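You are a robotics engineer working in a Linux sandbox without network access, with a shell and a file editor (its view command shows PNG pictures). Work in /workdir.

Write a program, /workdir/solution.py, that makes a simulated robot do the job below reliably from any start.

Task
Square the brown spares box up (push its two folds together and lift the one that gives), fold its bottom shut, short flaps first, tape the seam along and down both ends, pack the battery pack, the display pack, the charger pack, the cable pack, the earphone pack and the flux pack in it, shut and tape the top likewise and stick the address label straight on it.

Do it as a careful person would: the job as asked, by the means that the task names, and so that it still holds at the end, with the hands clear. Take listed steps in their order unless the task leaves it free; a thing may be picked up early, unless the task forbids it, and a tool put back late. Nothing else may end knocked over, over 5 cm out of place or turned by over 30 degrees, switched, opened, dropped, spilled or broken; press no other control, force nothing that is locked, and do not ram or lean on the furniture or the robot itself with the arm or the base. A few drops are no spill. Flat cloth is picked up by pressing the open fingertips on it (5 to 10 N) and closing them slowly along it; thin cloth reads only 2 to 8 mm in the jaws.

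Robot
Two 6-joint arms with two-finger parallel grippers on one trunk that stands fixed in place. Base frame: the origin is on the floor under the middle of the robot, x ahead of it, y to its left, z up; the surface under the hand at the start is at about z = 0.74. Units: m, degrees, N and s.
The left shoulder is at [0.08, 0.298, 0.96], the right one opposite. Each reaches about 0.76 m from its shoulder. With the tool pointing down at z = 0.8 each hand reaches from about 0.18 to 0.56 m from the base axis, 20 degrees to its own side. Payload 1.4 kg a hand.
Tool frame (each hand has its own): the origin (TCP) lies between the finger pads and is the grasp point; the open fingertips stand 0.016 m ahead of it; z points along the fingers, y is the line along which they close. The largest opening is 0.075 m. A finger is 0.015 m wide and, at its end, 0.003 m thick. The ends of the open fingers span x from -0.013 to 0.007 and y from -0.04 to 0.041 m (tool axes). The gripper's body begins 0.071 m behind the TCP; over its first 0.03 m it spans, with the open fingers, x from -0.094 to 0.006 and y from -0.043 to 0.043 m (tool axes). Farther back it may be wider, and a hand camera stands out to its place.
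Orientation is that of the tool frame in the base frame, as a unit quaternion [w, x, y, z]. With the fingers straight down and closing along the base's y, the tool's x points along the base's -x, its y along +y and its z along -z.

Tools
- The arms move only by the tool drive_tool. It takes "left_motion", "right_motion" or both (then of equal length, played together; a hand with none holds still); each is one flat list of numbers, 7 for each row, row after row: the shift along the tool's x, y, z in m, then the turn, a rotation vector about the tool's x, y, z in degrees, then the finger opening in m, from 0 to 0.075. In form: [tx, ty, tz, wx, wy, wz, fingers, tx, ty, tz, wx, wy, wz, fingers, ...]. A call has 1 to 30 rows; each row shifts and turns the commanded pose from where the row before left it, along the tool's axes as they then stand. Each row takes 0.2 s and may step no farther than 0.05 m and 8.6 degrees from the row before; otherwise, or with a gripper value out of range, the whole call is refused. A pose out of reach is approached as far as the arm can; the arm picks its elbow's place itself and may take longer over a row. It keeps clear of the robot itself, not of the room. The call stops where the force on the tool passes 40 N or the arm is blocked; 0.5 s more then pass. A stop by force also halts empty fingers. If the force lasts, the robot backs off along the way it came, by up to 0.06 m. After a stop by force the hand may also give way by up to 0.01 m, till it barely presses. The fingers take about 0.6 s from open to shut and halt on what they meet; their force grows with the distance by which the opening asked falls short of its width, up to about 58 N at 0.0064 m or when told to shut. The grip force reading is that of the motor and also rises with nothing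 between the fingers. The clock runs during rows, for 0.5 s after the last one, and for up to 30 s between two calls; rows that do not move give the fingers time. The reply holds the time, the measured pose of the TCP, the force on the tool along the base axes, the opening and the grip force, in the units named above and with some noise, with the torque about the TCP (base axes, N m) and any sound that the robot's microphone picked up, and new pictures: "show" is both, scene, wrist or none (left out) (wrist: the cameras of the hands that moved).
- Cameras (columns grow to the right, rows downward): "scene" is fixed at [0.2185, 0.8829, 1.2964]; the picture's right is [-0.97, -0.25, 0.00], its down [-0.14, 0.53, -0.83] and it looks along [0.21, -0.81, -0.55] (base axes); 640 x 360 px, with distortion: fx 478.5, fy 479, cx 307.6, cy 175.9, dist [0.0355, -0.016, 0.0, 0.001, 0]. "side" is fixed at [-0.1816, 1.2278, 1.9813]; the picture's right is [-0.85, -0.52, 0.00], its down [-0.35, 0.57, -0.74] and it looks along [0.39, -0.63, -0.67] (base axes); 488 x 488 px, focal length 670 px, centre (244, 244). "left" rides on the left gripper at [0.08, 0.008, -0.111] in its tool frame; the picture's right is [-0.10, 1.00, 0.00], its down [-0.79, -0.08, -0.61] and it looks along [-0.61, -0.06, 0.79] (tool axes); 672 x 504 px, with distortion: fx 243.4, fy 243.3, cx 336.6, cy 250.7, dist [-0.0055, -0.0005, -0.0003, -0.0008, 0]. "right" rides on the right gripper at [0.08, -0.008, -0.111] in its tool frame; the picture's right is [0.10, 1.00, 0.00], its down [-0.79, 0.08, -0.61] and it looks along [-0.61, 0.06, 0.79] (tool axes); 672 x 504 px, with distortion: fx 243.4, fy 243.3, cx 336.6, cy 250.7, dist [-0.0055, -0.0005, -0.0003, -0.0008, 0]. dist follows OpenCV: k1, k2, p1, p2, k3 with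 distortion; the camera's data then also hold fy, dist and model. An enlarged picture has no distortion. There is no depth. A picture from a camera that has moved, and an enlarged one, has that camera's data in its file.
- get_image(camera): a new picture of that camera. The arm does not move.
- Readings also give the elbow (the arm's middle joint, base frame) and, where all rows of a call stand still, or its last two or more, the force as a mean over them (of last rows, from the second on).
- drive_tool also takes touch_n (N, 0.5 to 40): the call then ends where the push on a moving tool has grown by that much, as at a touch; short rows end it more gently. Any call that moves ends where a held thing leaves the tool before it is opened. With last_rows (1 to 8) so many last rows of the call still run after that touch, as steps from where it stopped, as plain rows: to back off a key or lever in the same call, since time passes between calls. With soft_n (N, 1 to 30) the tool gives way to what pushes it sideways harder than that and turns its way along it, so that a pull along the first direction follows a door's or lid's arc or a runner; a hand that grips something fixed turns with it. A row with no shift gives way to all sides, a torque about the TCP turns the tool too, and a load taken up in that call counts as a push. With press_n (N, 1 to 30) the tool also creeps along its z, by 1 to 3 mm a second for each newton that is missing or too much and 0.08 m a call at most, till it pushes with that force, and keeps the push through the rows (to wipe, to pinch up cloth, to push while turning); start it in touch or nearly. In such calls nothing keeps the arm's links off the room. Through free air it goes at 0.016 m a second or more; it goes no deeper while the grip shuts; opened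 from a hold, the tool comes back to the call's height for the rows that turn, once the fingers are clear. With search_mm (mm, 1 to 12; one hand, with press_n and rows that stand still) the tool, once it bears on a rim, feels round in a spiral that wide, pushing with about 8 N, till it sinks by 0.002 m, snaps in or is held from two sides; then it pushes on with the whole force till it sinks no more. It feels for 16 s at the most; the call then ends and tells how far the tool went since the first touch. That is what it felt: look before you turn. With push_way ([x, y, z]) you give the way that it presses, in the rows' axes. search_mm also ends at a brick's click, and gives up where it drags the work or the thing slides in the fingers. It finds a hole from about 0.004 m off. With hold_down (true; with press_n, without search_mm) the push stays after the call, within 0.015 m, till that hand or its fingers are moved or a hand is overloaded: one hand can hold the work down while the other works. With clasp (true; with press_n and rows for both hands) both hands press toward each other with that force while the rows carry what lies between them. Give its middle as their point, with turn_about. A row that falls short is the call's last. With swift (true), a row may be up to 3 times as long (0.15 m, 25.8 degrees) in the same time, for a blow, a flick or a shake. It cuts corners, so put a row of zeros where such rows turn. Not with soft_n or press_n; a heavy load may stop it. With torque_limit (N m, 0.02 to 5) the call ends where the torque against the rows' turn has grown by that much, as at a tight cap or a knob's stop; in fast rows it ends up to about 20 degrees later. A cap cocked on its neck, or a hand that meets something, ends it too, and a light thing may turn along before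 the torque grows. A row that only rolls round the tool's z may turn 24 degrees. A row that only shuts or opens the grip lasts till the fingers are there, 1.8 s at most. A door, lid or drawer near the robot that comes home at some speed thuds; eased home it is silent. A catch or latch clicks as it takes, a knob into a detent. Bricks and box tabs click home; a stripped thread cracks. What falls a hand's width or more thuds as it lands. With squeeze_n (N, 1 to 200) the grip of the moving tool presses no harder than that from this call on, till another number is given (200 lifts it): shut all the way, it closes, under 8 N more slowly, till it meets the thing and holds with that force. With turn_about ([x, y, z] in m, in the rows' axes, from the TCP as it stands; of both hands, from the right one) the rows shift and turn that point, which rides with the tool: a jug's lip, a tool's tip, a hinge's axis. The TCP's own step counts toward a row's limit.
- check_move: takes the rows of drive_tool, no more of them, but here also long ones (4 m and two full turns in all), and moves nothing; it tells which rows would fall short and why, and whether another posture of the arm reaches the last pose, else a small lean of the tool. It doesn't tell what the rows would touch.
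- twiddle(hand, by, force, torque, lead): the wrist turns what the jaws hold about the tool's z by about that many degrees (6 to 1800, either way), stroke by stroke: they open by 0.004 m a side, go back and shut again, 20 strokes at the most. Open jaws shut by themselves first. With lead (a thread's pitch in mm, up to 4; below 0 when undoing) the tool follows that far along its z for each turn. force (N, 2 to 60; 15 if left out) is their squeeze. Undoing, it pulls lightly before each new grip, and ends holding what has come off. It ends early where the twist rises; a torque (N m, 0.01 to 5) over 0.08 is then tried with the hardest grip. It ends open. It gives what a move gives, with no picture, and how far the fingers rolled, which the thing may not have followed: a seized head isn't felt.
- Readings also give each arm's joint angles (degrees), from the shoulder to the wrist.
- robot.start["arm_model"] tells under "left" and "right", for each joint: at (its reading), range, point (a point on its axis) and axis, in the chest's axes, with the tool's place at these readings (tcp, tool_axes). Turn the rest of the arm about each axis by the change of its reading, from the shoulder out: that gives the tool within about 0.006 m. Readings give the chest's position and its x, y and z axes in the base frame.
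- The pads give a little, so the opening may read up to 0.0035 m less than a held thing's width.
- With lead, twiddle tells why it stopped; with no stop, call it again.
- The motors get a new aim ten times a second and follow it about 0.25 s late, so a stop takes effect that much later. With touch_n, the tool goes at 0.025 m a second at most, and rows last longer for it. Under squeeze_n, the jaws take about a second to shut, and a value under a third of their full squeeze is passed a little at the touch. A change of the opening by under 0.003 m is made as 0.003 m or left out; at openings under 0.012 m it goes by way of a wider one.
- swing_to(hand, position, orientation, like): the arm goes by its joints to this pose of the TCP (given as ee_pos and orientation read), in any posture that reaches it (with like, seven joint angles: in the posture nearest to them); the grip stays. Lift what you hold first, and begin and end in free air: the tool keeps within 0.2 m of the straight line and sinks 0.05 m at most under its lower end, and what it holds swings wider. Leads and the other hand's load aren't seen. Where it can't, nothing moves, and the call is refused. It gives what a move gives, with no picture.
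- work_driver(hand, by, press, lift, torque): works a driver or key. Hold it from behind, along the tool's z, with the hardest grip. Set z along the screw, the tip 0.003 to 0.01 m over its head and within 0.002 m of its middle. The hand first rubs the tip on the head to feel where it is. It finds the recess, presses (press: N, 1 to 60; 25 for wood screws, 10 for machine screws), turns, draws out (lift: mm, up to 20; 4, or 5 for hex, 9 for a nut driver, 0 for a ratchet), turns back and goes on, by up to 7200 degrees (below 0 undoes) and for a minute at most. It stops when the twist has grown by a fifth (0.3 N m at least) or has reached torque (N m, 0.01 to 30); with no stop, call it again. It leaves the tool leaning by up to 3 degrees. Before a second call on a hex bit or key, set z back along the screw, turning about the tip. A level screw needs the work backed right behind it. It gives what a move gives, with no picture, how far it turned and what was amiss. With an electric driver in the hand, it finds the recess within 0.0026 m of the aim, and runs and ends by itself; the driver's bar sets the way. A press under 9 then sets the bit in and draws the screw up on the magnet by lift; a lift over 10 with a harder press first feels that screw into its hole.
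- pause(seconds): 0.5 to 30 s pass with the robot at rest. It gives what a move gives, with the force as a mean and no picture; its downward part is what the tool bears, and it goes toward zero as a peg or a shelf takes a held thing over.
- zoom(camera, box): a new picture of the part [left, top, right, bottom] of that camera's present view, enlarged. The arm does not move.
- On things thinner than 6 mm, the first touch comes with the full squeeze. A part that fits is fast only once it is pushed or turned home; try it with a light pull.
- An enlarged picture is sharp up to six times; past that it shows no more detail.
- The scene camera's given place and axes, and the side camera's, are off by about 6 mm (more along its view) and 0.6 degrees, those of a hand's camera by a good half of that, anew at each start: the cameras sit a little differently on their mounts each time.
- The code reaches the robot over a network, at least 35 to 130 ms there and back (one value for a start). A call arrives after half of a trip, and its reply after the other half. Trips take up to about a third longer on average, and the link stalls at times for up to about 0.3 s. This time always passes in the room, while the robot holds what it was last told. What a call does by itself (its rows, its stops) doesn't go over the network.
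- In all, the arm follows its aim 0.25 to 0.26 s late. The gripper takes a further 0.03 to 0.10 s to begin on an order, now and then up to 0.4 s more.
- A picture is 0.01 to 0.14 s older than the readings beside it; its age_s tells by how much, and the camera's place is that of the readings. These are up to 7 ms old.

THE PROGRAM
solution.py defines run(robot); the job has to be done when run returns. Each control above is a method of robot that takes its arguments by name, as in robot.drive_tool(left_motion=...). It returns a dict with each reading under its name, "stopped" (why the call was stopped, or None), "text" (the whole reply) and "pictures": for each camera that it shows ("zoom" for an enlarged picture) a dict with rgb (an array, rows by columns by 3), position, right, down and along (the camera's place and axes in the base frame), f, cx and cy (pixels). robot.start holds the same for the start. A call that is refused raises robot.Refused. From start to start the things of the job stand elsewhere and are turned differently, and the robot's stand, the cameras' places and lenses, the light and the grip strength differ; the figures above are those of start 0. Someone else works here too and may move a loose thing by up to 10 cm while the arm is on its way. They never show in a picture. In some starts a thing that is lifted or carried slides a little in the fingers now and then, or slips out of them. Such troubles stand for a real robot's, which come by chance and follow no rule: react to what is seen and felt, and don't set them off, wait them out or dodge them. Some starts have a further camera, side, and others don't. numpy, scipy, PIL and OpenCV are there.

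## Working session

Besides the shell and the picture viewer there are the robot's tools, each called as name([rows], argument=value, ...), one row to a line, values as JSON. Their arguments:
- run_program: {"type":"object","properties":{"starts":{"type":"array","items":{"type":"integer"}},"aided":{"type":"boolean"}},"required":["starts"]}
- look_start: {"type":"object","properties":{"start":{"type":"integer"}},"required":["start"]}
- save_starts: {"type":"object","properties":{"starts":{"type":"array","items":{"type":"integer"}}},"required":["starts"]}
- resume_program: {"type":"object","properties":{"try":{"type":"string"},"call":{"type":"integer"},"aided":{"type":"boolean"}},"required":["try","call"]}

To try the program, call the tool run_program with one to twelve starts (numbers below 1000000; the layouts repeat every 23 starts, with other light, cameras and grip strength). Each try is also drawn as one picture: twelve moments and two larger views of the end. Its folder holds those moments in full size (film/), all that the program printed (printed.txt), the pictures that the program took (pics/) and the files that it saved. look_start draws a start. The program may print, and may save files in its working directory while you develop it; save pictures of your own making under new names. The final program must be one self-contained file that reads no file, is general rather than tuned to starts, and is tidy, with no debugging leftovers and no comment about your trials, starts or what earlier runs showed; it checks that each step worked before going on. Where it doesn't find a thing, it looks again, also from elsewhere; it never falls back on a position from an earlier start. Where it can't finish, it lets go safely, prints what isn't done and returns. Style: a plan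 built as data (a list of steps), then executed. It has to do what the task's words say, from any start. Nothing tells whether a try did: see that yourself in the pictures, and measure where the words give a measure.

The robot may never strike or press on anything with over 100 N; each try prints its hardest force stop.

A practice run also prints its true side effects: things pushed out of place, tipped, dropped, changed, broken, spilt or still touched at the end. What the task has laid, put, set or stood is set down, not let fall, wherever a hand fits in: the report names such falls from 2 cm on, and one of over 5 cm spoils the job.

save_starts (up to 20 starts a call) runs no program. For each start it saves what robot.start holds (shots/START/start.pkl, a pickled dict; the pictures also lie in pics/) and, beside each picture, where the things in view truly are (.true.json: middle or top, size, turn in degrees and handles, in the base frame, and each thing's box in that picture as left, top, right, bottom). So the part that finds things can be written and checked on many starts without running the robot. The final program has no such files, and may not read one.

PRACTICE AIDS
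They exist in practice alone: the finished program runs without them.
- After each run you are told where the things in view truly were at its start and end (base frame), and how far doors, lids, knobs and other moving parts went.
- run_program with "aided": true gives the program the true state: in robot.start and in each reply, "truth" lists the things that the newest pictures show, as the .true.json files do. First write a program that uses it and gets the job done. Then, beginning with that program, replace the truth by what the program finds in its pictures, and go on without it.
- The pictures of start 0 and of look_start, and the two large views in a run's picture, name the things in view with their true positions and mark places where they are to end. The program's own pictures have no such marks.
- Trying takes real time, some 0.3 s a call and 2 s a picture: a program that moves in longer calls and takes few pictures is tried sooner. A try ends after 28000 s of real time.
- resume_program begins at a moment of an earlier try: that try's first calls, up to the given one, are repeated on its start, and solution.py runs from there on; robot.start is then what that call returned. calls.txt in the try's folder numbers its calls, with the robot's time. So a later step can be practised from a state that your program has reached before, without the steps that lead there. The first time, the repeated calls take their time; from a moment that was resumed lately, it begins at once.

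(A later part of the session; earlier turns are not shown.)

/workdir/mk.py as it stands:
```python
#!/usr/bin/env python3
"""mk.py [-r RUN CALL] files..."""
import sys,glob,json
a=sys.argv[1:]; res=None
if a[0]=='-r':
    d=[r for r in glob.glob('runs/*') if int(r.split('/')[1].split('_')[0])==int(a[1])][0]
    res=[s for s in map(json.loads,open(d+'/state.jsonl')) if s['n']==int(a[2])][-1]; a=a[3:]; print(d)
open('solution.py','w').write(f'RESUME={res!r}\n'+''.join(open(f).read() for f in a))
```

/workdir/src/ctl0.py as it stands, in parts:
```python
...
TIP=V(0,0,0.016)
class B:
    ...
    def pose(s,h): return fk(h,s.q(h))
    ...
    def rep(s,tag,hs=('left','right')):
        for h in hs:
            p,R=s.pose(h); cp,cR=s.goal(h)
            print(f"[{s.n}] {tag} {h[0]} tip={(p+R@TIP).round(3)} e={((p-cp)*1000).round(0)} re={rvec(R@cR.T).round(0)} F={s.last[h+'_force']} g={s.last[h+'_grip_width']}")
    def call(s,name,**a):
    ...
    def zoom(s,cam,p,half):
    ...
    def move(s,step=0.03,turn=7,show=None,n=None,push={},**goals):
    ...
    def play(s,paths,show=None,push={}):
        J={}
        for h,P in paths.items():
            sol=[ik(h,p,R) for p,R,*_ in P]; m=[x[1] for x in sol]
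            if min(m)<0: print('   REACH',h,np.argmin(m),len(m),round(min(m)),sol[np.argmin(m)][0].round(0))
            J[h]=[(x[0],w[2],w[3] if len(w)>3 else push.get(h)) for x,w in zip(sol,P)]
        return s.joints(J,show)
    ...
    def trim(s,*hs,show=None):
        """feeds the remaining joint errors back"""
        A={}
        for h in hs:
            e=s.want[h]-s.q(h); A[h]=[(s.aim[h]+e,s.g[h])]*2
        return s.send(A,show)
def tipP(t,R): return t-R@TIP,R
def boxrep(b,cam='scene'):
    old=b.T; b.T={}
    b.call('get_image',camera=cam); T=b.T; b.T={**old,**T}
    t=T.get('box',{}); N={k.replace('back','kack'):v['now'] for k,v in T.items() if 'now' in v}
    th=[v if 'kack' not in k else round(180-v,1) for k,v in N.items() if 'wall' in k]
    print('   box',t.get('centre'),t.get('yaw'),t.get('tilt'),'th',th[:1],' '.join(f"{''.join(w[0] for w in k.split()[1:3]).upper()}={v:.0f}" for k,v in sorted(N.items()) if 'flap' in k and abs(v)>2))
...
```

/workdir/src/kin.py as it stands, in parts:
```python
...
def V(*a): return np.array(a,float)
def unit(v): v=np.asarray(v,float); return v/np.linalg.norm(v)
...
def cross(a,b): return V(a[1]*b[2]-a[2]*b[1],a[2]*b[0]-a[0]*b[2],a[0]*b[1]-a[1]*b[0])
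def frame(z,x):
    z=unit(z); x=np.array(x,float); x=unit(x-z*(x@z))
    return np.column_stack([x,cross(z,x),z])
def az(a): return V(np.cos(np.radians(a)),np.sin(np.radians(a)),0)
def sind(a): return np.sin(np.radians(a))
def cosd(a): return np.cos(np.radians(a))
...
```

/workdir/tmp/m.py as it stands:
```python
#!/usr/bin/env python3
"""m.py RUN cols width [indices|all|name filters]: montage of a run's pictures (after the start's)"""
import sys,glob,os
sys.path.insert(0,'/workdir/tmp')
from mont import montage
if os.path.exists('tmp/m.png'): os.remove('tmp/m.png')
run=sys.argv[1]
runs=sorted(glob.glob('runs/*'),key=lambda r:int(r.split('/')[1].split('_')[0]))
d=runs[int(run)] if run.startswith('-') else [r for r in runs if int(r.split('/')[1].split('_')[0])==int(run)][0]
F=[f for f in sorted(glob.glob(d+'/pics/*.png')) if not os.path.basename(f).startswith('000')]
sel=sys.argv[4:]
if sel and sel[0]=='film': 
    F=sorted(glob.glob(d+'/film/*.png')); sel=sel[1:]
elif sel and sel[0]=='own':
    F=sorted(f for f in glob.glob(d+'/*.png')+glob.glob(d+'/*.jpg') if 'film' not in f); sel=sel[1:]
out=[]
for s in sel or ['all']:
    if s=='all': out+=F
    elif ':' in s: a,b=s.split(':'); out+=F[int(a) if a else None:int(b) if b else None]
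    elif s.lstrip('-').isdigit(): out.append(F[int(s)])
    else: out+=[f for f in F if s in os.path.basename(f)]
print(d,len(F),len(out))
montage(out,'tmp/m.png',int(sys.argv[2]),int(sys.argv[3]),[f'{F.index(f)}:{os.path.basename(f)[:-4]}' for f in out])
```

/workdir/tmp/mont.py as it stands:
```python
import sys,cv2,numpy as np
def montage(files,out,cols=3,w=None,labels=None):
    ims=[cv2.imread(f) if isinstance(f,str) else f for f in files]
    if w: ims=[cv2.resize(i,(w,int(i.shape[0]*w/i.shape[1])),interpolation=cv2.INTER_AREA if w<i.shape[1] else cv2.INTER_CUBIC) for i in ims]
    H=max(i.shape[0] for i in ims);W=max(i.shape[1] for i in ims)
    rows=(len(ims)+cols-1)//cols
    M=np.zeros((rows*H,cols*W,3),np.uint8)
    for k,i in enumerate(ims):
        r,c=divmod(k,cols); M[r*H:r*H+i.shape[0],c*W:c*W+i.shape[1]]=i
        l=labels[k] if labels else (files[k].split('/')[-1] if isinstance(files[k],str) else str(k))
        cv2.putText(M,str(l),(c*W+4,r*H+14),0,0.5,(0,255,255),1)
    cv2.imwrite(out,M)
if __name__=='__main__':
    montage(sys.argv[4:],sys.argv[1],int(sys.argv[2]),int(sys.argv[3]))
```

resume_program(try="012_start16", call=22, aided=true)

```text
start 16: the program ran to its end; ended at 176 s after 34 calls; force stops 0; side effects: none; picture: runs/016_start16/film.png
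truly, at the start (base frame, m): brown spares box middle [0.34, 0.038, 0.742], turned -90.0 degrees; battery pack middle [0.419, 0.266, 0.751], turned -164.0 degrees; brown spares box inside top [0.298, 0.038, 0.818], turned -90.0 degrees; display pack middle [0.363, 0.381, 0.752], turned -40.0 degrees; charger pack middle [0.622, 0.206, 0.758], turned -156.0 degrees; cable pack middle [0.57, 0.333, 0.754], turned -157.0 degrees; earphone pack middle [0.513, 0.203, 0.755], turned 99.0 degrees; flux pack middle [0.326, 0.277, 0.756], turned -9.0 degrees; address label middle [0.569, -0.453, 0.815], turned -94.0 degrees; brown spares box back bottom flap middle [0.254, -0.113, 0.751], turned to 0.0 degrees (shut 90.0, open 0.0); brown spares box left wall middle [0.339, 0.073, 0.748], turned to 2.0 degrees (shut 90.0, open 0.0); brown spares box front bottom flap middle [0.253, 0.037, 0.742], turned to 0.0 degrees (shut 90.0, open 0.0); brown spares box back wall middle [0.341, -0.112, 0.751], turned to 178.0 degrees (shut 90.0, open 0.0); brown spares box left bottom flap middle [0.257, 0.072, 0.748], turned to 0.0 degrees (shut 90.0, open 0.0); brown spares box left top flap middle [0.422, 0.074, 0.748], turned to 0.0 degrees (shut 90.0, open 0.0); brown spares box front top flap middle [0.426, 0.039, 0.742], turned to 0.0 degrees (shut 90.0, open 0.0)
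truly, at the end (base frame, m): brown spares box middle [0.358, 0.067, 0.742], turned -91.0 degrees; battery pack middle [0.419, 0.266, 0.751], turned -164.0 degrees; brown spares box inside top [0.316, 0.067, 0.818], turned -91.0 degrees; display pack middle [0.363, 0.381, 0.752], turned -40.0 degrees; charger pack middle [0.622, 0.206, 0.758], turned -156.0 degrees; cable pack middle [0.57, 0.333, 0.754], turned -157.0 degrees; earphone pack middle [0.513, 0.203, 0.755], turned 99.0 degrees; flux pack middle [0.321, 0.279, 0.756], turned -12.0 degrees; address label middle [0.569, -0.453, 0.815], turned -94.0 degrees; brown spares box left wall middle [0.359, 0.146, 0.812], turned to 64.2 degrees (shut 90.0, open 0.0); brown spares box left top flap middle [0.442, 0.145, 0.812], turned to 0.0 degrees (shut 90.0, open 0.0); red tape gun middle [0.451, -0.31, 0.769], turned -1.0 degrees; brown spares box left bottom flap middle [0.277, 0.147, 0.812], turned to -0.2 degrees (shut 90.0, open 0.0); brown spares box front bottom flap middle [0.272, 0.067, 0.742], turned to 0.8 degrees (shut 90.0, open 0.0); brown spares box right wall middle [0.357, -0.078, 0.81], turned to 64.2 degrees (shut 90.0, open 0.0); brown spares box right top flap middle [0.439, -0.079, 0.81], turned to -0.3 degrees (shut 90.0, open 0.0)
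truly, parts that move: brown spares box back bottom flap turns from 90 (shut) to 0 (open) degrees: 0 at the start, 0 to 0 on the way, 0 at the end; brown spares box left wall turns from 90 (shut) to 0 (open) degrees: 2 at the start, 2 to 114 on the way, 64.2 at the end; brown spares box front bottom flap turns from 90 (shut) to 0 (open) degrees: 0 at the start, 0 to 0.9 on the way, 0.8 at the end; brown spares box back wall turns from 90 (shut) to 0 (open) degrees: 178 at the start, 66 to 178 on the way, 66 at the end; brown spares box left bottom flap turns from 90 (shut) to 0 (open) degrees: 0 at the start, -0.3 to 0 on the way, -0.2 at the end; brown spares box left top flap turns from 90 (shut) to 0 (open) degrees: 0 at the start, 0 to 0 on the way, 0 at the end; brown spares box front top flap turns from 90 (shut) to 0 (open) degrees: 0 at the start, 0 to 0 on the way, 0 at the end; brown spares box right wall turns from 90 (shut) to 0 (open) degrees: 19.1 at the start, 19.1 to 114 on the way, 64.2 at the end
   box [0.364, 0.068, 0.743] -87.0 0 th [75.0] 
   box [0.364, 0.068, 0.742] -87.0 0 th [23.2] 
   box [0.364, 0.068, 0.743] -88.0 1 th [83.7] 
[33] held r tip=[ 0.373 -0.078  0.868] e=[ -3. -24.  -2.] re=[-7. -1. -0.] F=[-2.6, -5.2, 2.5] g=0.0
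   box [0.364, 0.068, 0.742] -88.0 0 th [36.2] 
   box [0.363, 0.068, 0.743] -89.0 1 th [87.8] 
[38] held r tip=[ 0.378 -0.07   0.867] e=[  1. -17.  -3.] re=[-5. -1. -0.] F=[-3.5, -4.8, -0.3] g=0.0
   box [0.363, 0.068, 0.742] -89.0 0 th [38.8] 
   box [0.362, 0.067, 0.744] -90.0 1 th [113.9] 
   box [0.362, 0.067, 0.742] -90.0 0 th [52.1] 
   box [0.361, 0.067, 0.743] -90.0 1 th [114.0] 
[47] held r tip=[ 0.375 -0.011  0.854] e=[  2. -20.  -4.] re=[-5. -1. -0.] F=[-3.2, -5.8, 1.0] g=0.0
   box [0.361, 0.067, 0.742] -90.0 0 th [63.9] 
   box [0.358, 0.067, 0.743] -90.0 1 th [114.0] 
[52] held r tip=[ 0.375 -0.011  0.855] e=[  2. -20.  -3.] re=[-5. -1. -0.] F=[-2.7, -6.2, 1.3] g=0.0
   box [0.358, 0.067, 0.742] -91.0 0 th [64.2] 
   box [0.358, 0.067, 0.742] -91.0 0 th [64.2]
```

```bash
cd /workdir && cat > exp/e8.py <<'E'
def run(robot):
    b=B(robot)
    t=b.T['box']; c=V(*t['centre']); c[2]=0.74; u=az(t['yaw']); v=np.cross(Z,u)
    RL=lambda a: frame(-Z*cosd(a)+u*sind(a),-v)
    RR=lambda a: frame(-Z*cosd(a)-u*sind(a),-v)
    F=frame(-Z*cosd(35)+v*sind(35),-v)
    b.move(left=tipP(c-0.11*u-0.075*v+0.1*Z,F),right=tipP(c+0.26*u-0.075*v+0.1*Z,F))
    b.move(left=tipP(c-0.11*u-0.075*v+0.025*Z,F),right=tipP(c+0.26*u-0.075*v+0.025*Z,F),step=0.01)
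    b.zoom('left',c-0.11*u-0.05*v,0.02); b.zoom('right',c+0.26*u-0.05*v,0.02)
    b.move(left=tipP(c-0.11*u-0.075*v+0.1*Z,F),right=tipP(c+0.26*u-0.075*v+0.1*Z,F))
    b.move(left=(*tipP(c-0.125*u+0.03*Z,RL(45)),0),right=(*tipP(c-0.11*u-0.14*v+0.06*Z,frame(-Z*0.8+v*0.4-u*0.4,-v)),0.075))
    b.move(left=tipP(c-0.118*u-0.003*Z,RL(45)),step=0.005); b.rep('down',['left'])
    b.zoom('right',c-0.115*u,0.02); b.zoom('scene',c-0.115*u,0.02); b.zoom('side',c-0.115*u,0.02)
E
./mk.py src/kin.py src/ctl0.py exp/e8.py
```

```text
(no output)
```

run_program(starts=[13], aided=true)

```text
start 13: the program ran to its end; ended at 11 s after 10 calls; force stops 0; side effects: none; picture: runs/017_start13/film.png
truly, at the start (base frame, m): brown spares box middle [0.46, 0.155, 0.742], turned -90.0 degrees; battery pack middle [0.339, 0.511, 0.751], turned 112.0 degrees; brown spares box inside top [0.418, 0.155, 0.818], turned -90.0 degrees; display pack middle [0.388, 0.356, 0.752], turned 147.0 degrees; charger pack middle [0.68, 0.431, 0.758], turned 176.0 degrees; cable pack middle [0.633, 0.246, 0.754], turned -120.0 degrees; earphone pack middle [0.625, 0.511, 0.755], turned -71.0 degrees; flux pack middle [0.575, 0.415, 0.756], turned -140.0 degrees; address label middle [0.595, -0.347, 0.815], turned -90.0 degrees; brown spares box back bottom flap middle [0.374, 0.005, 0.751], turned to 0.0 degrees (shut 90.0, open 0.0); brown spares box right bottom flap middle [0.378, -0.03, 0.744], turned to -0.0 degrees (shut 90.0, open 0.0); brown spares box back wall middle [0.46, 0.005, 0.751], turned to 178.0 degrees (shut 90.0, open 0.0); brown spares box left bottom flap middle [0.378, 0.19, 0.748], turned to 0.0 degrees (shut 90.0, open 0.0); brown spares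 box front bottom flap middle [0.374, 0.155, 0.742], turned to 0.0 degrees (shut 90.0, open 0.0); brown spares box left wall middle [0.46, 0.19, 0.748], turned to 2.0 degrees (shut 90.0, open 0.0); brown spares box back top flap middle [0.546, 0.005, 0.751], turned to 0.0 degrees (shut 90.0, open 0.0)
truly, at the end (base frame, m): brown spares box middle [0.46, 0.155, 0.742], turned -90.0 degrees; battery pack middle [0.339, 0.511, 0.751], turned 112.0 degrees; brown spares box inside top [0.418, 0.155, 0.818], turned -90.0 degrees; display pack middle [0.388, 0.356, 0.752], turned 147.0 degrees; charger pack middle [0.68, 0.431, 0.758], turned 176.0 degrees; cable pack middle [0.633, 0.246, 0.754], turned -120.0 degrees; earphone pack middle [0.625, 0.511, 0.755], turned -71.0 degrees; flux pack middle [0.575, 0.415, 0.756], turned -140.0 degrees; address label middle [0.595, -0.347, 0.815], turned -90.0 degrees; brown spares box left bottom flap middle [0.377, 0.19, 0.748], turned to 0.0 degrees (shut 90.0, open 0.0); brown spares box left wall middle [0.46, 0.19, 0.748], turned to 2.0 degrees (shut 90.0, open 0.0); brown spares box front bottom flap middle [0.373, 0.155, 0.742], turned to 0.0 degrees (shut 90.0, open 0.0); brown spares box left top flap middle [0.542, 0.191, 0.748], turned to 0.0 degrees (shut 90.0, open 0.0); brown spares box front top flap middle [0.546, 0.155, 0.742], turned to 0.0 degrees (shut 90.0, open 0.0); brown spares box back bottom flap middle [0.374, 0.005, 0.751], turned to 0.0 degrees (shut 90.0, open 0.0); brown spares box back wall middle [0.46, 0.005, 0.751], turned to 178.0 degrees (shut 90.0, open 0.0)
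truly, parts that move: brown spares box back bottom flap turns from 90 (shut) to 0 (open) degrees: 0 at the start, 0 to 0 on the way, 0 at the end; brown spares box right bottom flap turns from 90 (shut) to 0 (open) degrees: -0 at the start, -0 to -0 on the way, -0 at the end; brown spares box back wall turns from 90 (shut) to 0 (open) degrees: 178 at the start, 178 to 178 on the way, 178 at the end; brown spares box left bottom flap turns from 90 (shut) to 0 (open) degrees: 0 at the start, 0 to 0 on the way, 0 at the end; brown spares box front bottom flap turns from 90 (shut) to 0 (open) degrees: 0 at the start, 0 to 0 on the way, 0 at the end; brown spares box left wall turns from 90 (shut) to 0 (open) degrees: 2 at the start, 2 to 2 on the way, 2 at the end; brown spares box back top flap turns from 90 (shut) to 0 (open) degrees: 0 at the start, 0 to 0 on the way, 0 at the end; brown spares box right wall turns from 90 (shut) to 0 (open) degrees: 2 at the start, 2 to 2 on the way, 2 at the end
[7] down l tip=[0.462 0.275 0.741] e=[2. 2. 4.] re=[-0. -0.  0.] F=[-0.9, 1.0, 3.8] g=0.0
```

```bash
cd /workdir && tmp/m.py -1 2 672 0:4
```

```text
runs/017_start13 5 4
```

View /workdir/tmp/m.png

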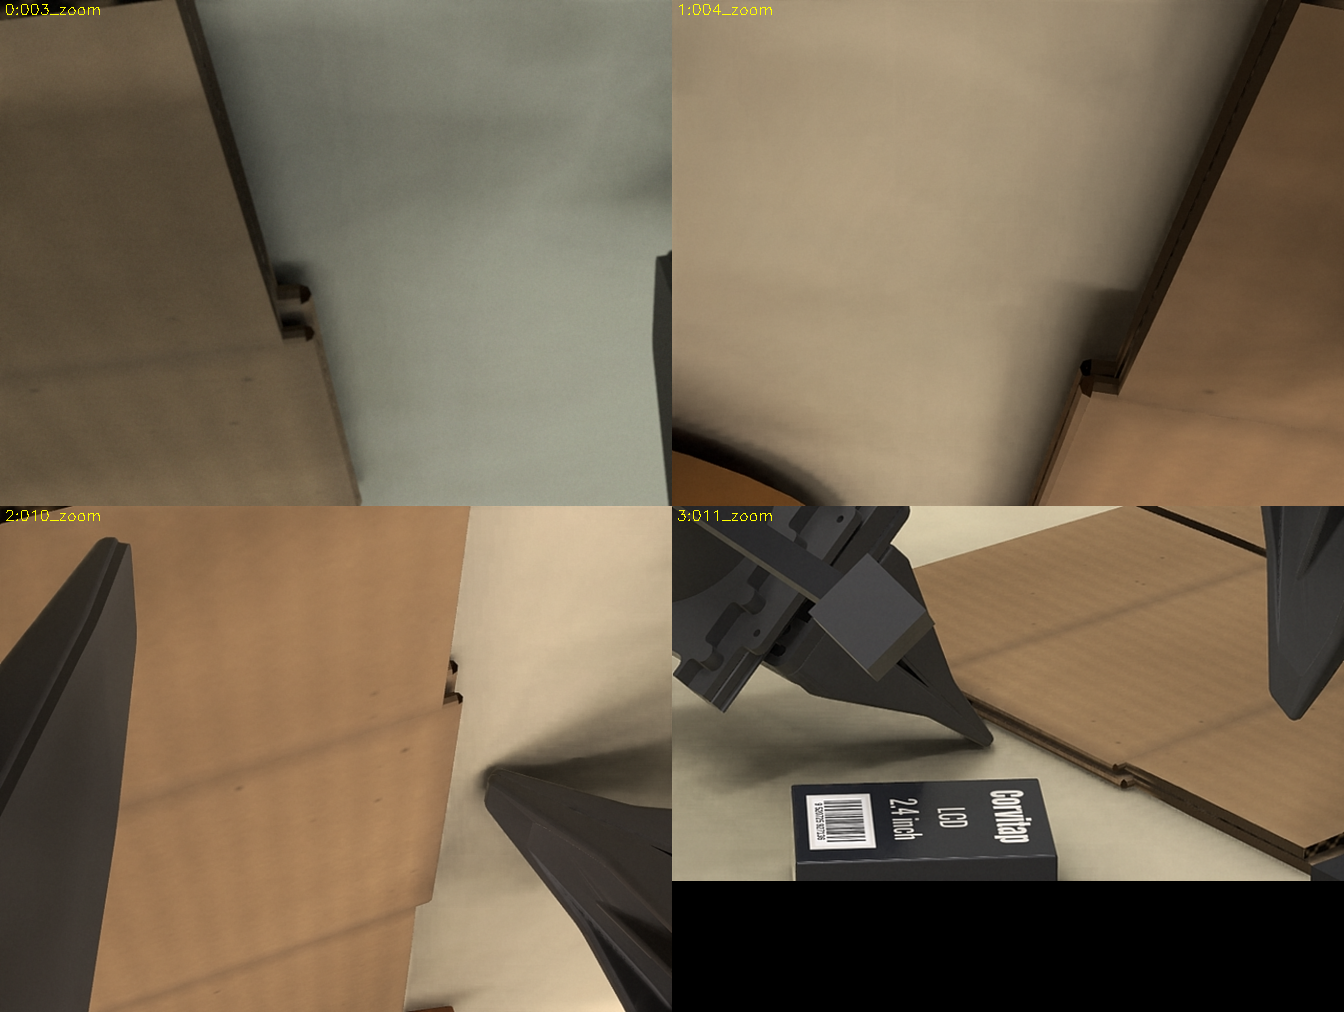

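```bash
cd /workdir && cat > exp/e9.py <<'E'
def run(robot):
    b=B(robot)
    t=b.T['box']; c=V(*t['centre']); c[2]=0.74; u=az(t['yaw']); v=np.cross(Z,u)
    RL=lambda a: frame(-Z*cosd(a)+u*sind(a),-v)
    RR=lambda a: frame(-Z*cosd(a)-u*sind(a),-v)
    aL,aR=45,55
    tip=lambda h: b.pose(h)[0]+b.pose(h)[1]@TIP
    L=c-0.13*u; Rr=c+0.28*u
    b.move(left=(*tipP(L+0.06*Z,RL(aL)),0),right=(*tipP(Rr+0.08*Z,RR(aR)),0))
    b.move(left=tipP(L+0.015*Z,RL(aL)),right=tipP(Rr+0.015*Z,RR(aR)),step=0.01)
    b.move(left=tipP(L-0.006*Z,RL(aL)),right=tipP(Rr-0.006*Z,RR(aR)),step=0.005); b.rep('down')
    zl,zr=tip('left')[2]-0.74,tip('right')[2]-0.74
    b.move(left=tipP(L+(zl+0.002)*Z,RL(aL)),right=tipP(Rr+(zr+0.006)*Z,RR(aR)),step=0.005)
    L=c-0.108*u; Rr=c+0.262*u
    b.move(left=tipP(L+(zl+0.001)*Z,RL(aL)),right=tipP(Rr+(zr+0.006)*Z,RR(aR)),step=0.005); b.rep('touch')
    b.move(left=tipP(L+(zl-0.004)*Z+0.005*u,RL(aL)),right=tipP(Rr-0.015*u+(zr+0.006)*Z,RR(aR)),step=0.005)
    b.move(right=tipP(Rr-0.015*u+(zr+0.04)*Z,RR(aR)),step=0.005); boxrep(b)
    for d in range(25,100,8):
        b.move(left=tipP(L+(zl-0.008)*Z+d*0.0007*u,RL(aL)),right=tipP(Rr-d*0.001*u+(zr+0.04)*Z,RR(aR)),step=0.005); b.rep(d,['right']); boxrep(b)
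        if b.T['box left wall']['now']>5 or b.last['stopped']: break
    b.rep('end')
E
./mk.py src/kin.py src/ctl0.py exp/e9.py
```

```text
(no output)
```

run_program(starts=[13], aided=true)

```text
start 13: the program ran to its end; ended at 26 s after 28 calls; force stops 0; side effects: so carton is still touched; picture: runs/018_start13/film.png
truly, at the start (base frame, m): brown spares box middle [0.46, 0.155, 0.742], turned -90.0 degrees; battery pack middle [0.339, 0.511, 0.751], turned 112.0 degrees; brown spares box inside top [0.418, 0.155, 0.818], turned -90.0 degrees; display pack middle [0.388, 0.356, 0.752], turned 147.0 degrees; charger pack middle [0.68, 0.431, 0.758], turned 176.0 degrees; cable pack middle [0.633, 0.246, 0.754], turned -120.0 degrees; earphone pack middle [0.625, 0.511, 0.755], turned -71.0 degrees; flux pack middle [0.575, 0.415, 0.756], turned -140.0 degrees; address label middle [0.595, -0.347, 0.815], turned -90.0 degrees; brown spares box back bottom flap middle [0.374, 0.005, 0.751], turned to 0.0 degrees (shut 90.0, open 0.0); brown spares box right bottom flap middle [0.378, -0.03, 0.744], turned to -0.0 degrees (shut 90.0, open 0.0); brown spares box back wall middle [0.46, 0.005, 0.751], turned to 178.0 degrees (shut 90.0, open 0.0); brown spares box left bottom flap middle [0.378, 0.19, 0.748], turned to 0.0 degrees (shut 90.0, open 0.0); brown spares box front bottom flap middle [0.374, 0.155, 0.742], turned to 0.0 degrees (shut 90.0, open 0.0); brown spares box left wall middle [0.46, 0.19, 0.748], turned to 2.0 degrees (shut 90.0, open 0.0); brown spares box back top flap middle [0.546, 0.005, 0.751], turned to 0.0 degrees (shut 90.0, open 0.0)
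truly, at the end (base frame, m): brown spares box middle [0.449, 0.104, 0.742], turned -87.0 degrees; battery pack middle [0.339, 0.511, 0.751], turned 112.0 degrees; brown spares box inside top [0.407, 0.102, 0.818], turned -87.0 degrees; display pack middle [0.388, 0.356, 0.752], turned 147.0 degrees; charger pack middle [0.68, 0.431, 0.758], turned 176.0 degrees; cable pack middle [0.633, 0.246, 0.754], turned -120.0 degrees; earphone pack middle [0.625, 0.511, 0.755], turned -71.0 degrees; flux pack middle [0.575, 0.415, 0.756], turned -140.0 degrees; address label middle [0.595, -0.347, 0.815], turned -90.0 degrees; brown spares box back wall middle [0.456, -0.046, 0.751], turned to 178.0 degrees (shut 90.0, open 0.0); brown spares box left wall middle [0.447, 0.139, 0.748], turned to 2.0 degrees (shut 90.0, open 0.0); brown spares box left top flap middle [0.53, 0.143, 0.748], turned to 0.0 degrees (shut 90.0, open 0.0); brown spares box back top flap middle [0.543, -0.042, 0.751], turned to 0.0 degrees (shut 90.0, open 0.0); brown spares box back bottom flap middle [0.37, -0.05, 0.751], turned to 0.0 degrees (shut 90.0, open 0.0); brown spares box front top flap middle [0.535, 0.108, 0.742], turned to 0.0 degrees (shut 90.0, open 0.0); brown spares box right bottom flap middle [0.376, -0.085, 0.744], turned to -0.0 degrees (shut 90.0, open 0.0)
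truly, parts that move: brown spares box back bottom flap turns from 90 (shut) to 0 (open) degrees: 0 at the start, 0 to 0 on the way, 0 at the end; brown spares box right bottom flap turns from 90 (shut) to 0 (open) degrees: -0 at the start, -0 to -0 on the way, -0 at the end; brown spares box back wall turns from 90 (shut) to 0 (open) degrees: 178 at the start, 178 to 178 on the way, 178 at the end; brown spares box left bottom flap turns from 90 (shut) to 0 (open) degrees: 0 at the start, 0 to 0 on the way, 0 at the end; brown spares box front bottom flap turns from 90 (shut) to 0 (open) degrees: 0 at the start, 0 to 0 on the way, 0 at the end; brown spares box left wall turns from 90 (shut) to 0 (open) degrees: 2 at the start, 2 to 2 on the way, 2 at the end; brown spares box back top flap turns from 90 (shut) to 0 (open) degrees: 0 at the start, 0 to 0 on the way, 0 at the end; brown spares box left top flap turns from 90 (shut) to 0 (open) degrees: 0 at the start, 0 to 0 on the way, 0 at the end
[3] down l tip=[0.462 0.285 0.741] e=[ 2. -0.  7.] re=[ 0. -0.  0.] F=[-5.0, -0.9, 4.4] g=0.0
[3] down r tip=[ 0.473 -0.117  0.787] e=[13.  7. 51.] re=[ 6. -1. -0.] F=[-7.8, -1.9, 18.3] g=0.0
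[5] touch l tip=[0.461 0.271 0.742] e=[1. 8. 0.] re=[0. 0. 1.] F=[4.8, 4.7, 0.1] g=0.0
[5] touch r tip=[ 0.458 -0.108  0.788] e=[-2. -1. -4.] re=[-0.  0. -0.] F=[4.8, -0.2, -1.7] g=0.0
   box [0.46, 0.155, 0.742] -90.0 0 th [2.0] 
[9] 25 r tip=[ 0.46  -0.082  0.823] e=[ 0.  0. -4.] re=[-0. -0.  0.] F=[5.6, -0.4, -1.9] g=0.0
   box [0.46, 0.153, 0.742] -90.0 0 th [2.0] 
[11] 33 r tip=[ 0.459 -0.074  0.822] e=[-1.  0. -5.] re=[-0.  0.  0.] F=[6.1, 0.0, -1.7] g=0.0
   box [0.46, 0.149, 0.742] -90.0 0 th [2.0] 
[13] 41 r tip=[ 0.461 -0.064  0.824] e=[ 1.  2. -3.] re=[ 0. -0.  0.] F=[2.7, -0.8, -2.0] g=0.0
   box [0.46, 0.144, 0.742] -90.0 0 th [2.0] 
[15] 49 r tip=[ 0.459 -0.058  0.824] e=[-1.  0. -3.] re=[-0.  0.  0.] F=[5.3, -1.0, -0.8] g=0.0
   box [0.46, 0.137, 0.742] -90.0 0 th [2.0] 
[17] 57 r tip=[ 0.46  -0.05   0.825] e=[-0.  0. -2.] re=[-0.  0. -0.] F=[-0.2, -0.9, -1.5] g=0.0
   box [0.46, 0.132, 0.742] -90.0 0 th [2.0] 
[19] 65 r tip=[ 0.46  -0.042  0.826] e=[ 0.  0. -1.] re=[-0.  0. -0.] F=[0.7, -0.8, -1.8] g=0.0
   box [0.458, 0.128, 0.742] -90.0 0 th [2.0] 
[21] 73 r tip=[ 0.46  -0.034  0.826] e=[-0.  0. -1.] re=[ 0. -0.  0.] F=[-3.5, -0.4, 0.5] g=0.0
   box [0.455, 0.124, 0.742] -89.0 0 th [2.0] 
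[23] 81 r tip=[ 0.461 -0.026  0.827] e=[ 0. -0. -0.] re=[ 0. -0. -0.] F=[-4.0, -1.0, 1.8] g=0.0
   box [0.452, 0.119, 0.742] -88.0 0 th [2.0] 
[25] 89 r tip=[ 0.46  -0.018  0.83 ] e=[-0.  0.  3.] re=[-0. -0.  0.] F=[-4.2, -1.5, 1.1] g=0.0
   box [0.45, 0.113, 0.742] -88.0 0 th [2.0] 
[27] 97 r tip=[ 0.462 -0.011  0.829] e=[ 2. -1.  2.] re=[ 0. -1. -0.] F=[-4.6, -1.4, 1.5] g=0.0
   box [0.449, 0.105, 0.742] -87.0 0 th [2.0] 
[28] end l tip=[0.473 0.215 0.741] e=[12. 20.  9.] re=[ 1. -2.  2.] F=[1.2, 5.8, 1.0] g=0.0
[28] end r tip=[ 0.462 -0.011  0.829] e=[ 2. -1.  2.] re=[ 0. -1. -0.] F=[-4.6, -1.4, 1.5] g=0.0
```

```bash
cd /workdir && sed -i 's/aL,aR=45,55/aL,aR=45,50/' exp/e9.py && ./mk.py src/kin.py src/ctl0.py exp/e9.py
```

```text
(no output)
```

run_program(starts=[12], aided=true)

```text
start 12: the program ran to its end; ended at 17 s after 14 calls; force stops 0; side effects: so carton is still touched; so carton right is still touched; picture: runs/019_start12/film.png
truly, at the start (base frame, m): brown spares box middle [0.317, 0.166, 0.742], turned -85.0 degrees; battery pack middle [0.385, 0.516, 0.751], turned 157.0 degrees; brown spares box inside top [0.275, 0.163, 0.818], turned -85.0 degrees; display pack middle [0.605, 0.454, 0.752], turned -148.0 degrees; charger pack middle [0.411, 0.372, 0.758], turned 83.0 degrees; cable pack middle [0.555, 0.154, 0.754], turned -22.0 degrees; earphone pack middle [0.569, 0.302, 0.755], turned 152.0 degrees; flux pack middle [0.527, 0.069, 0.756], turned 2.0 degrees; address label middle [0.509, -0.354, 0.815], turned -93.0 degrees; brown spares box left bottom flap middle [0.232, 0.194, 0.748], turned to 0.0 degrees (shut 90.0, open 0.0); brown spares box left wall middle [0.314, 0.201, 0.748],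 turned to 2.0 degrees (shut 90.0, open 0.0); brown spares box front bottom flap middle [0.231, 0.159, 0.742], turned to 0.0 degrees (shut 90.0, open 0.0); brown spares box left top flap middle [0.396, 0.209, 0.748], turned to 0.0 degrees (shut 90.0, open 0.0); label feeder middle [0.535, -0.355, 0.777], turned -93.0 degrees; brown spares box front top flap middle [0.403, 0.174, 0.742], turned to 0.0 degrees (shut 90.0, open 0.0); red tape gun middle [0.489, -0.195, 0.769], turned 7.0 degrees
truly, at the end (base frame, m): brown spares box middle [0.319, 0.163, 0.742], turned -85.0 degrees; battery pack middle [0.385, 0.516, 0.751], turned 157.0 degrees; brown spares box inside top [0.278, 0.159, 0.818], turned -85.0 degrees; display pack middle [0.605, 0.454, 0.752], turned -148.0 degrees; charger pack middle [0.414, 0.36, 0.758], turned 86.0 degrees; cable pack middle [0.555, 0.154, 0.754], turned -22.0 degrees; earphone pack middle [0.569, 0.302, 0.755], turned 152.0 degrees; flux pack middle [0.527, 0.069, 0.756], turned 2.0 degrees; address label middle [0.509, -0.354, 0.815], turned -93.0 degrees; brown spares box left wall middle [0.316, 0.198, 0.756], turned to 7.7 degrees (shut 90.0, open 0.0); brown spares box right wall middle [0.337, -0.021, 0.752], turned to 7.7 degrees (shut 90.0, open 0.0); brown spares box left bottom flap middle [0.234, 0.191, 0.756], turned to 0.0 degrees (shut 90.0, open 0.0); brown spares box right bottom flap middle [0.255, -0.029, 0.752], turned to -0.0 degrees (shut 90.0, open 0.0); brown spares box left top flap middle [0.398, 0.206, 0.756], turned to 0.0 degrees (shut 90.0, open 0.0); brown spares box back wall middle [0.334, 0.015, 0.766], turned to 172.3 degrees (shut 90.0, open 0.0); brown spares box back bottom flap middle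 [0.248, 0.006, 0.766], turned to 0.0 degrees (shut 90.0, open 0.0)
truly, parts that move: brown spares box left bottom flap turns from 90 (shut) to 0 (open) degrees: 0 at the start, 0 to 0 on the way, 0 at the end; brown spares box left wall turns from 90 (shut) to 0 (open) degrees: 2 at the start, 2 to 7.7 on the way, 7.7 at the end; brown spares box front bottom flap turns from 90 (shut) to 0 (open) degrees: 0 at the start, 0 to 0 on the way, 0 at the end; brown spares box left top flap turns from 90 (shut) to 0 (open) degrees: 0 at the start, 0 to 0 on the way, 0 at the end; brown spares box front top flap turns from 90 (shut) to 0 (open) degrees: 0 at the start, 0 to 0 on the way, 0 at the end; brown spares box right wall turns from 90 (shut) to 0 (open) degrees: 2 at the start, 2 to 7.7 on the way, 7.7 at the end; brown spares box right bottom flap turns from 90 (shut) to 0 (open) degrees: -0 at the start, -0 to -0 on the way, -0 at the end; brown spares box back wall turns from 90 (shut) to 0 (open) degrees: 178 at the start, 172.3 to 178 on the way, 172.3 at the end
[3] down l tip=[0.31  0.296 0.745] e=[ 4.  1. 11.] re=[-0. -1.  1.] F=[-5.7, -2.0, 11.1] g=0.0
[3] down r tip=[ 0.343 -0.113  0.745] e=[ 2. -0. 10.] re=[ 2.  0. -0.] F=[-3.7, -5.3, 9.2] g=0.0
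[5] touch l tip=[0.307 0.274 0.746] e=[-1.  0. -1.] re=[-0. -0. -0.] F=[1.0, 3.6, -0.4] g=0.0
[5] touch r tip=[ 0.337 -0.097  0.748] e=[-2. -2. -3.] re=[-0.  0.  0.] F=[2.7, -1.7, -2.7] g=0.0
   box [0.318, 0.164, 0.75] -85.0 5 th [2.0] 
[9] 25 r tip=[ 0.342 -0.093  0.768] e=[  4. -22. -16.] re=[-5. -0. -2.] F=[3.9, -9.1, -2.3] g=0.0
   box [0.319, 0.163, 0.748] -85.0 3 th [2.0] 
[11] 33 r tip=[ 0.343 -0.092  0.764] e=[  5. -29. -20.] re=[-7. -0. -3.] F=[0.7, -12.5, -1.7] g=0.0
   box [0.319, 0.163, 0.747] -85.0 3 th [2.0] 
[13] 41 r tip=[ 0.343 -0.092  0.761] e=[  6. -36. -22.] re=[-9. -0. -3.] F=[0.2, -14.4, -1.2] g=0.0
   box [0.319, 0.163, 0.742] -85.0 0 th [7.7] 
[14] end l tip=[0.308 0.271 0.744] e=[-2. 25.  7.] re=[4. 1. 2.] F=[-2.9, 19.8, 13.5] g=0.0
[14] end r tip=[ 0.343 -0.092  0.761] e=[  6. -36. -22.] re=[-9. -0. -3.] F=[0.2, -14.4, -1.2] g=0.0
```

```bash
cd /workdir && cat > exp/e10.py <<'E'
def boxframe(b):
    t=b.T['box']; c=V(*t['centre']); c[2]=0.74; u=az(t['yaw']); return c,u,cross(Z,u)
def crack(b):
    c,u,v=boxframe(b)
    RL=lambda a: frame(-Z*cosd(a)+u*sind(a),-v)
    RR=lambda a: frame(-Z*cosd(a)-u*sind(a),-v)
    aL,aR=40,40
    tip=lambda h: b.pose(h)[0]+b.pose(h)[1]@TIP
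    L=c-0.13*u; Rr=c+0.28*u
    b.move(left=(*tipP(L+0.06*Z,RL(aL)),0),right=(*tipP(Rr+0.08*Z,RR(aR)),0))
    b.move(left=tipP(L+0.015*Z,RL(aL)),right=tipP(Rr+0.015*Z,RR(aR)),step=0.01)
    b.move(left=tipP(L-0.004*Z,RL(aL)),right=tipP(Rr-0.004*Z,RR(aR)),step=0.005)
    zl,zr=tip('left')[2]-0.74,tip('right')[2]-0.74
    b.move(left=tipP(L+(zl+0.002)*Z,RL(aL)),right=tipP(Rr+(zr+0.006)*Z,RR(aR)),step=0.005)
    L=c-0.108*u; Rr=c+0.262*u
    b.move(left=tipP(L+(zl+0.001)*Z,RL(aL)),right=tipP(Rr+(zr+0.006)*Z,RR(aR)),step=0.005)
    b.move(left=tipP(L+(zl-0.004)*Z+0.005*u,RL(aL)),right=tipP(Rr-0.015*u+(zr+0.006)*Z,RR(aR)),step=0.005)
    b.move(right=tipP(Rr-0.02*u+(zr+0.07)*Z,RR(aR)),step=0.008)
    for d in range(30,100,10):
        b.move(left=tipP(L+(zl-0.008)*Z+d*0.0005*u,RL(aL)),right=tipP(Rr-d*0.001*u+(zr+0.07+d*0.0003)*Z,RR(aR)),step=0.005); b.rep(d,['right']); boxrep(b)
        if b.T['box left wall']['now']>5 or b.last['stopped']: break
    b.move(left=tipP(L+(zl-0.004)*Z,RL(aL)),right=tipP(Rr+0.03*u+(zr+0.07)*Z,RR(aR)),step=0.01); boxrep(b)
    return zl,zr
def square(b,zl,zr):
    c,u,v=boxframe(b)
    RL=lambda a: frame(-Z*cosd(a)+u*sind(a),-v)
    g=0.03
    def notch(th,pre,a=None):
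        a=a if a is not None else np.interp(th,[0,90,145],[45,40,22])
        z=-Z*cosd(a)-u*sind(a); e=u*cosd(a)-Z*sind(a); w=cosd(th)*u+sind(th)*Z
        K=c+0.11*u+(0.0035+zr)*Z+0.15*w+0.0035*Z+0.0035*u
        G=g+0.003
        up=K-u*G*(cosd(a)+sind(a)/np.tan(np.radians(max(th,90-a))))
        mid=up+e*G/2
        dg=unit(c-0.11*u-K)
        return (*tipP(mid+pre*dg,frame(z+0.15*v,-v)),g)
    th0=b.T['box left wall']['now']
    b.move(left=tipP(c-0.112*u+(zl-0.006)*Z,RL(45)),right=notch(th0,-0.05))
    b.move(right=notch(th0,0.01),step=0.008); b.rep('nest'); boxrep(b)
    b.play(dict(right=[notch(t,0.012) for t in np.arange(th0,116,4)])); b.rep('116'); boxrep(b)
    p,R,_=notch(116,0.012); b.move(right=(p-0.005*Z,R))
    b.move(left=tipP(c-0.112*u+(zl+0.003)*Z,RL(45))); b.move(left=tipP(c-0.26*u+0.09*Z,RL(45)),step=0.02); boxrep(b)
    def press(t):
        p,R,_=notch(t,0.006); return p-0.007*Z,R,g
    b.play(dict(right=[press(t) for t in np.arange(116,146,3)])); b.rep('145',['right']); boxrep(b)
    b.call('pause',seconds=7)
    b.play(dict(right=[press(t) for t in np.arange(142,100,-4)]+[notch(t,0) for t in (100,96,92)]+[notch(90,-d) for d in(0.02,0.04,0.06)])); boxrep(b)
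def run(robot):
    b=B(robot); zl,zr=crack(b); square(b,zl,zr)
E
./mk.py src/kin.py src/ctl0.py exp/e10.py
```

```text
(no output)
```

run_program(starts=[12], aided=true)

```text
start 12: the program ran to its end; ended at 50 s after 37 calls; force stops 2, the hardest at 48 N; side effects: none; picture: runs/020_start12/film.png
truly, at the start (base frame, m): brown spares box middle [0.317, 0.166, 0.742], turned -85.0 degrees; battery pack middle [0.385, 0.516, 0.751], turned 157.0 degrees; brown spares box inside top [0.275, 0.163, 0.818], turned -85.0 degrees; display pack middle [0.605, 0.454, 0.752], turned -148.0 degrees; charger pack middle [0.411, 0.372, 0.758], turned 83.0 degrees; cable pack middle [0.555, 0.154, 0.754], turned -22.0 degrees; earphone pack middle [0.569, 0.302, 0.755], turned 152.0 degrees; flux pack middle [0.527, 0.069, 0.756], turned 2.0 degrees; address label middle [0.509, -0.354, 0.815], turned -93.0 degrees; brown spares box left bottom flap middle [0.232, 0.194, 0.748], turned to 0.0 degrees (shut 90.0, open 0.0); brown spares box left wall middle [0.314, 0.201, 0.748], turned to 2.0 degrees (shut 90.0, open 0.0); brown spares box front bottom flap middle [0.231, 0.159, 0.742], turned to 0.0 degrees (shut 90.0, open 0.0); brown spares box left top flap middle [0.396, 0.209, 0.748], turned to 0.0 degrees (shut 90.0, open 0.0); label feeder middle [0.535, -0.355, 0.777], turned -93.0 degrees; brown spares box front top flap middle [0.403, 0.174, 0.742], turned to 0.0 degrees (shut 90.0, open 0.0); red tape gun middle [0.489, -0.195, 0.769], turned 7.0 degrees
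truly, at the end (base frame, m): brown spares box middle [0.306, 0.167, 0.742], turned -91.0 degrees; battery pack middle [0.385, 0.516, 0.751], turned 157.0 degrees; brown spares box inside top [0.264, 0.168, 0.818], turned -91.0 degrees; display pack middle [0.605, 0.454, 0.752], turned -148.0 degrees; charger pack middle [0.413, 0.377, 0.758], turned 83.0 degrees; cable pack middle [0.555, 0.154, 0.754], turned -22.0 degrees; earphone pack middle [0.569, 0.302, 0.755], turned 152.0 degrees; flux pack middle [0.527, 0.069, 0.756], turned 2.0 degrees; address label middle [0.509, -0.354, 0.815], turned -93.0 degrees; brown spares box back wall middle [0.304, 0.017, 0.751], turned to 177.9 degrees (shut 90.0, open 0.0); brown spares box back top flap middle [0.39, 0.016, 0.751], turned to 0.3 degrees (shut 90.0, open 0.0); brown spares box back bottom flap middle [0.218, 0.018, 0.751], turned to 0.3 degrees (shut 90.0, open 0.0); brown spares box left wall middle [0.306, 0.202, 0.748], turned to 2.1 degrees (shut 90.0, open 0.0); brown spares box front top flap middle [0.392, 0.166, 0.742], turned to 0.0 degrees (shut 90.0, open 0.0); brown spares box left bottom flap middle [0.224, 0.203, 0.748], turned to 0.1 degrees (shut 90.0, open 0.0); brown spares box left top flap middle [0.389, 0.201, 0.748], turned to 0.1 degrees (shut 90.0, open 0.0)
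truly, parts that move: brown spares box left bottom flap turns from 90 (shut) to 0 (open) degrees: 0 at the start, 0 to 0.1 on the way, 0.1 at the end; brown spares box left wall turns from 90 (shut) to 0 (open) degrees: 2 at the start, 2 to 2.1 on the way, 2.1 at the end; brown spares box front bottom flap turns from 90 (shut) to 0 (open) degrees: 0 at the start, 0 to 0.2 on the way, 0.2 at the end; brown spares box left top flap turns from 90 (shut) to 0 (open) degrees: 0 at the start, 0 to 0.1 on the way, 0.1 at the end; brown spares box front top flap turns from 90 (shut) to 0 (open) degrees: 0 at the start, 0 to 0 on the way, 0 at the end; brown spares box right wall turns from 90 (shut) to 0 (open) degrees: 2 at the start, 2 to 2.1 on the way, 2.1 at the end; brown spares box right bottom flap turns from 90 (shut) to 0 (open) degrees: -0 at the start, -0 to -0 on the way, 0 at the end; brown spares box back wall turns from 90 (shut) to 0 (open) degrees: 178 at the start, 177.9 to 178 on the way, 177.9 at the end
[8] 30 r tip=[ 0.338 -0.085  0.812] e=[  1. -19. -10.] re=[-4.  0. -1.] F=[0.1, -6.2, -1.2] g=0.0
   box [0.318, 0.169, 0.762] -85.0 10 th [2.0] 
[10] 40 r tip=[ 0.341 -0.084  0.811] e=[  4. -28. -14.] re=[-6. -0. -2.] F=[-0.3, -10.3, -0.2] g=0.0
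   box [0.319, 0.168, 0.761] -85.0 10 th [2.0] 
[12] 50 r tip=[ 0.341 -0.085  0.807] e=[  5. -37. -20.] re=[-9. -1. -2.] F=[1.5, -13.0, -1.2] g=0.0
   box [0.319, 0.168, 0.76] -85.0 10 th [2.0] 
[14] 60 r tip=[ 0.342 -0.084  0.806] e=[  6. -47. -24.] re=[-10.  -1.  -3.] F=[0.7, -15.9, 0.3] g=0.0
   box [0.319, 0.168, 0.76] -85.0 9 th [2.0] 
[16] 70 r tip=[ 0.341 -0.084  0.805] e=[  7. -56. -28.] re=[-13.  -1.  -3.] F=[0.5, -17.8, -0.3] g=0.0
   box [0.319, 0.168, 0.759] -85.0 9 th [2.0] 
[18] 80 r tip=[ 0.341 -0.084  0.804] e=[  7. -65. -31.] re=[-15.  -1.  -4.] F=[0.2, -21.1, 0.4] g=0.0
   box [0.319, 0.168, 0.759] -85.0 9 th [2.0] 
[20] 90 r tip=[ 0.339 -0.084  0.802] e=[  6. -75. -37.] re=[-17.  -1.  -4.] F=[-1.4, -23.8, 3.3] g=0.0
   box [0.319, 0.168, 0.758] -85.0 9 th [2.0] 
   box [0.316, 0.166, 0.742] -86.0 0 th [2.0] 
   TEXT ['stopped in row 5 (right hand): the force on the tool passed its limit at 41 N (the readings are from after the stop); the commanded pose is now the measured one']
   STOP stopped in row 5 (right hand): the force on the tool passed its limit at 41 N (the readings are from after the stop); the commanded pose is now the measured one
[25] nest l tip=[0.309 0.277 0.747] e=[0. 0. 0.] re=[0. 0. 0.] F=[-0.7, 1.6, 4.0] g=0.0
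[25] nest r tip=[ 0.328 -0.111  0.755] e=[0. 0. 0.] re=[0. 0. 0.] F=[1.4, 0.4, 0.5] g=0.03
   box [0.316, 0.166, 0.742] -86.0 0 th [2.0] 
   TEXT ['stopped in row 3 (right hand): the force on the tool passed its limit at 48 N (the readings are from after the stop); the commanded pose is now the measured one']
   STOP stopped in row 3 (right hand): the force on the tool passed its limit at 48 N (the readings are from after the stop); the commanded pose is now the measured one
[27] 116 l tip=[0.309 0.277 0.748] e=[0. 0. 0.] re=[0. 0. 0.] F=[-0.3, 1.4, 2.5] g=0.0
[27] 116 r tip=[ 0.331 -0.097  0.755] e=[0. 0. 0.] re=[0. 0. 0.] F=[0.5, 1.2, -0.4] g=0.0298
   box [0.316, 0.165, 0.742] -86.0 0 th [2.0] 
   box [0.306, 0.167, 0.742] -91.0 0 th [2.1] 
[33] 145 r tip=[0.311 0.171 0.825] e=[-4. -4.  2.] re=[-0.  0.  0.] F=[-3.0, -5.7, -0.5] g=0.03
   box [0.306, 0.167, 0.742] -91.0 0 th [2.1] 
   box [0.306, 0.167, 0.742] -91.0 0 th [2.1]
```

```bash
cd /workdir && cat > exp/e11.py <<'E'
def boxframe(b):
    t=b.T['box']; c=V(*t['centre']); c[2]=0.74; u=az(t['yaw']); return c,u,cross(Z,u)
def theta(b):
    b.T={k:v for k,v in b.T.items() if 'wall' not in k}
    b.call('get_image',camera='scene')
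    th=[v['now'] if 'back' not in k else round(180-v['now'],1) for k,v in b.T.items() if 'wall' in k]
    return th[0] if th else -1
def trial(b,h,aL,aR,lift=0.03):
    c,u,v=boxframe(b)
    RL=frame(-Z*cosd(aL)+u*sind(aL),-v); RR=frame(-Z*cosd(aR)-u*sind(aR),-v)
    tip=lambda h: b.pose(h)[0]+b.pose(h)[1]@TIP
    L=c-0.125*u; Rr=c+0.278*u
    b.move(left=(*tipP(L+0.03*Z,RL),0),right=(*tipP(Rr+0.03*Z,RR),0))
    b.move(left=tipP(L-0.002*Z,RL),right=tipP(Rr-0.002*Z,RR),step=0.005)
    zl,zr=tip('left')[2]-0.74,tip('right')[2]-0.74
    b.move(left=tipP(L+(zl+0.001)*Z,RL),right=tipP(Rr+(zr+h)*Z,RR),step=0.005)
    L=c-0.112*u+zl*Z; Rr=c+0.264*u+(zr+h)*Z
    b.move(left=tipP(L+0.001*Z,RL),right=tipP(Rr,RR),step=0.005); b.trim('right')
    hh=tip('right')[2]-0.74-zr
    def sq(F,z,n):
        b.move(n=n,left=tipP(L,RL),right=tipP(Rr+z*Z,RR),push=dict(left=(TIP,F*u-(4+0.3*F)*Z),right=(TIP,-F*u+(0.4+F*-z/0.37)*Z)))
    sq(6,0,2); h2=tip('right')[2]-0.74-zr; sq(6,lift,4); out=[]
    for F in (9,12,15,18,21,24,27):
        sq(F,lift,2); th=theta(b); out.append((F,round(float(V(*b.last['right_force'])@u)),th,b.T['box']['tilt']))
        if th>3 or b.last['stopped']: break
    print(f'aL={aL} aR={aR} h={h*1000:.0f} got {hh*1000:.1f} {h2*1000:.1f} zl={zl*1000:.0f} zr={zr*1000:.0f}',out[-2:])
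    b.move(left=tipP(L-0.015*u+0.004*Z,RL),right=tipP(Rr+0.02*u+lift*Z,RR),step=0.005)
    if th>3:
        top=c+0.2*u; D=frame(-Z+0.1*v,-v)
        b.move(right=tipP(Rr+0.02*u+0.09*Z,RR)); b.move(right=tipP(top+0.09*Z,D)); b.move(right=tipP(top+0.008*Z,D),step=0.015); b.move(right=tipP(top+0.06*Z,D))
    theta(b)
def run(robot):
    b=B(robot)
    for h,aL,aR in ((0.004,40,40),(0.006,40,40),(0.008,40,40),(0.010,40,40),(0.003,40,0),(0.008,25,25),(0.003,25,0)):
        trial(b,h,aL,aR)
E
./mk.py src/kin.py src/ctl0.py exp/e11.py
```

```text
(no output)
```

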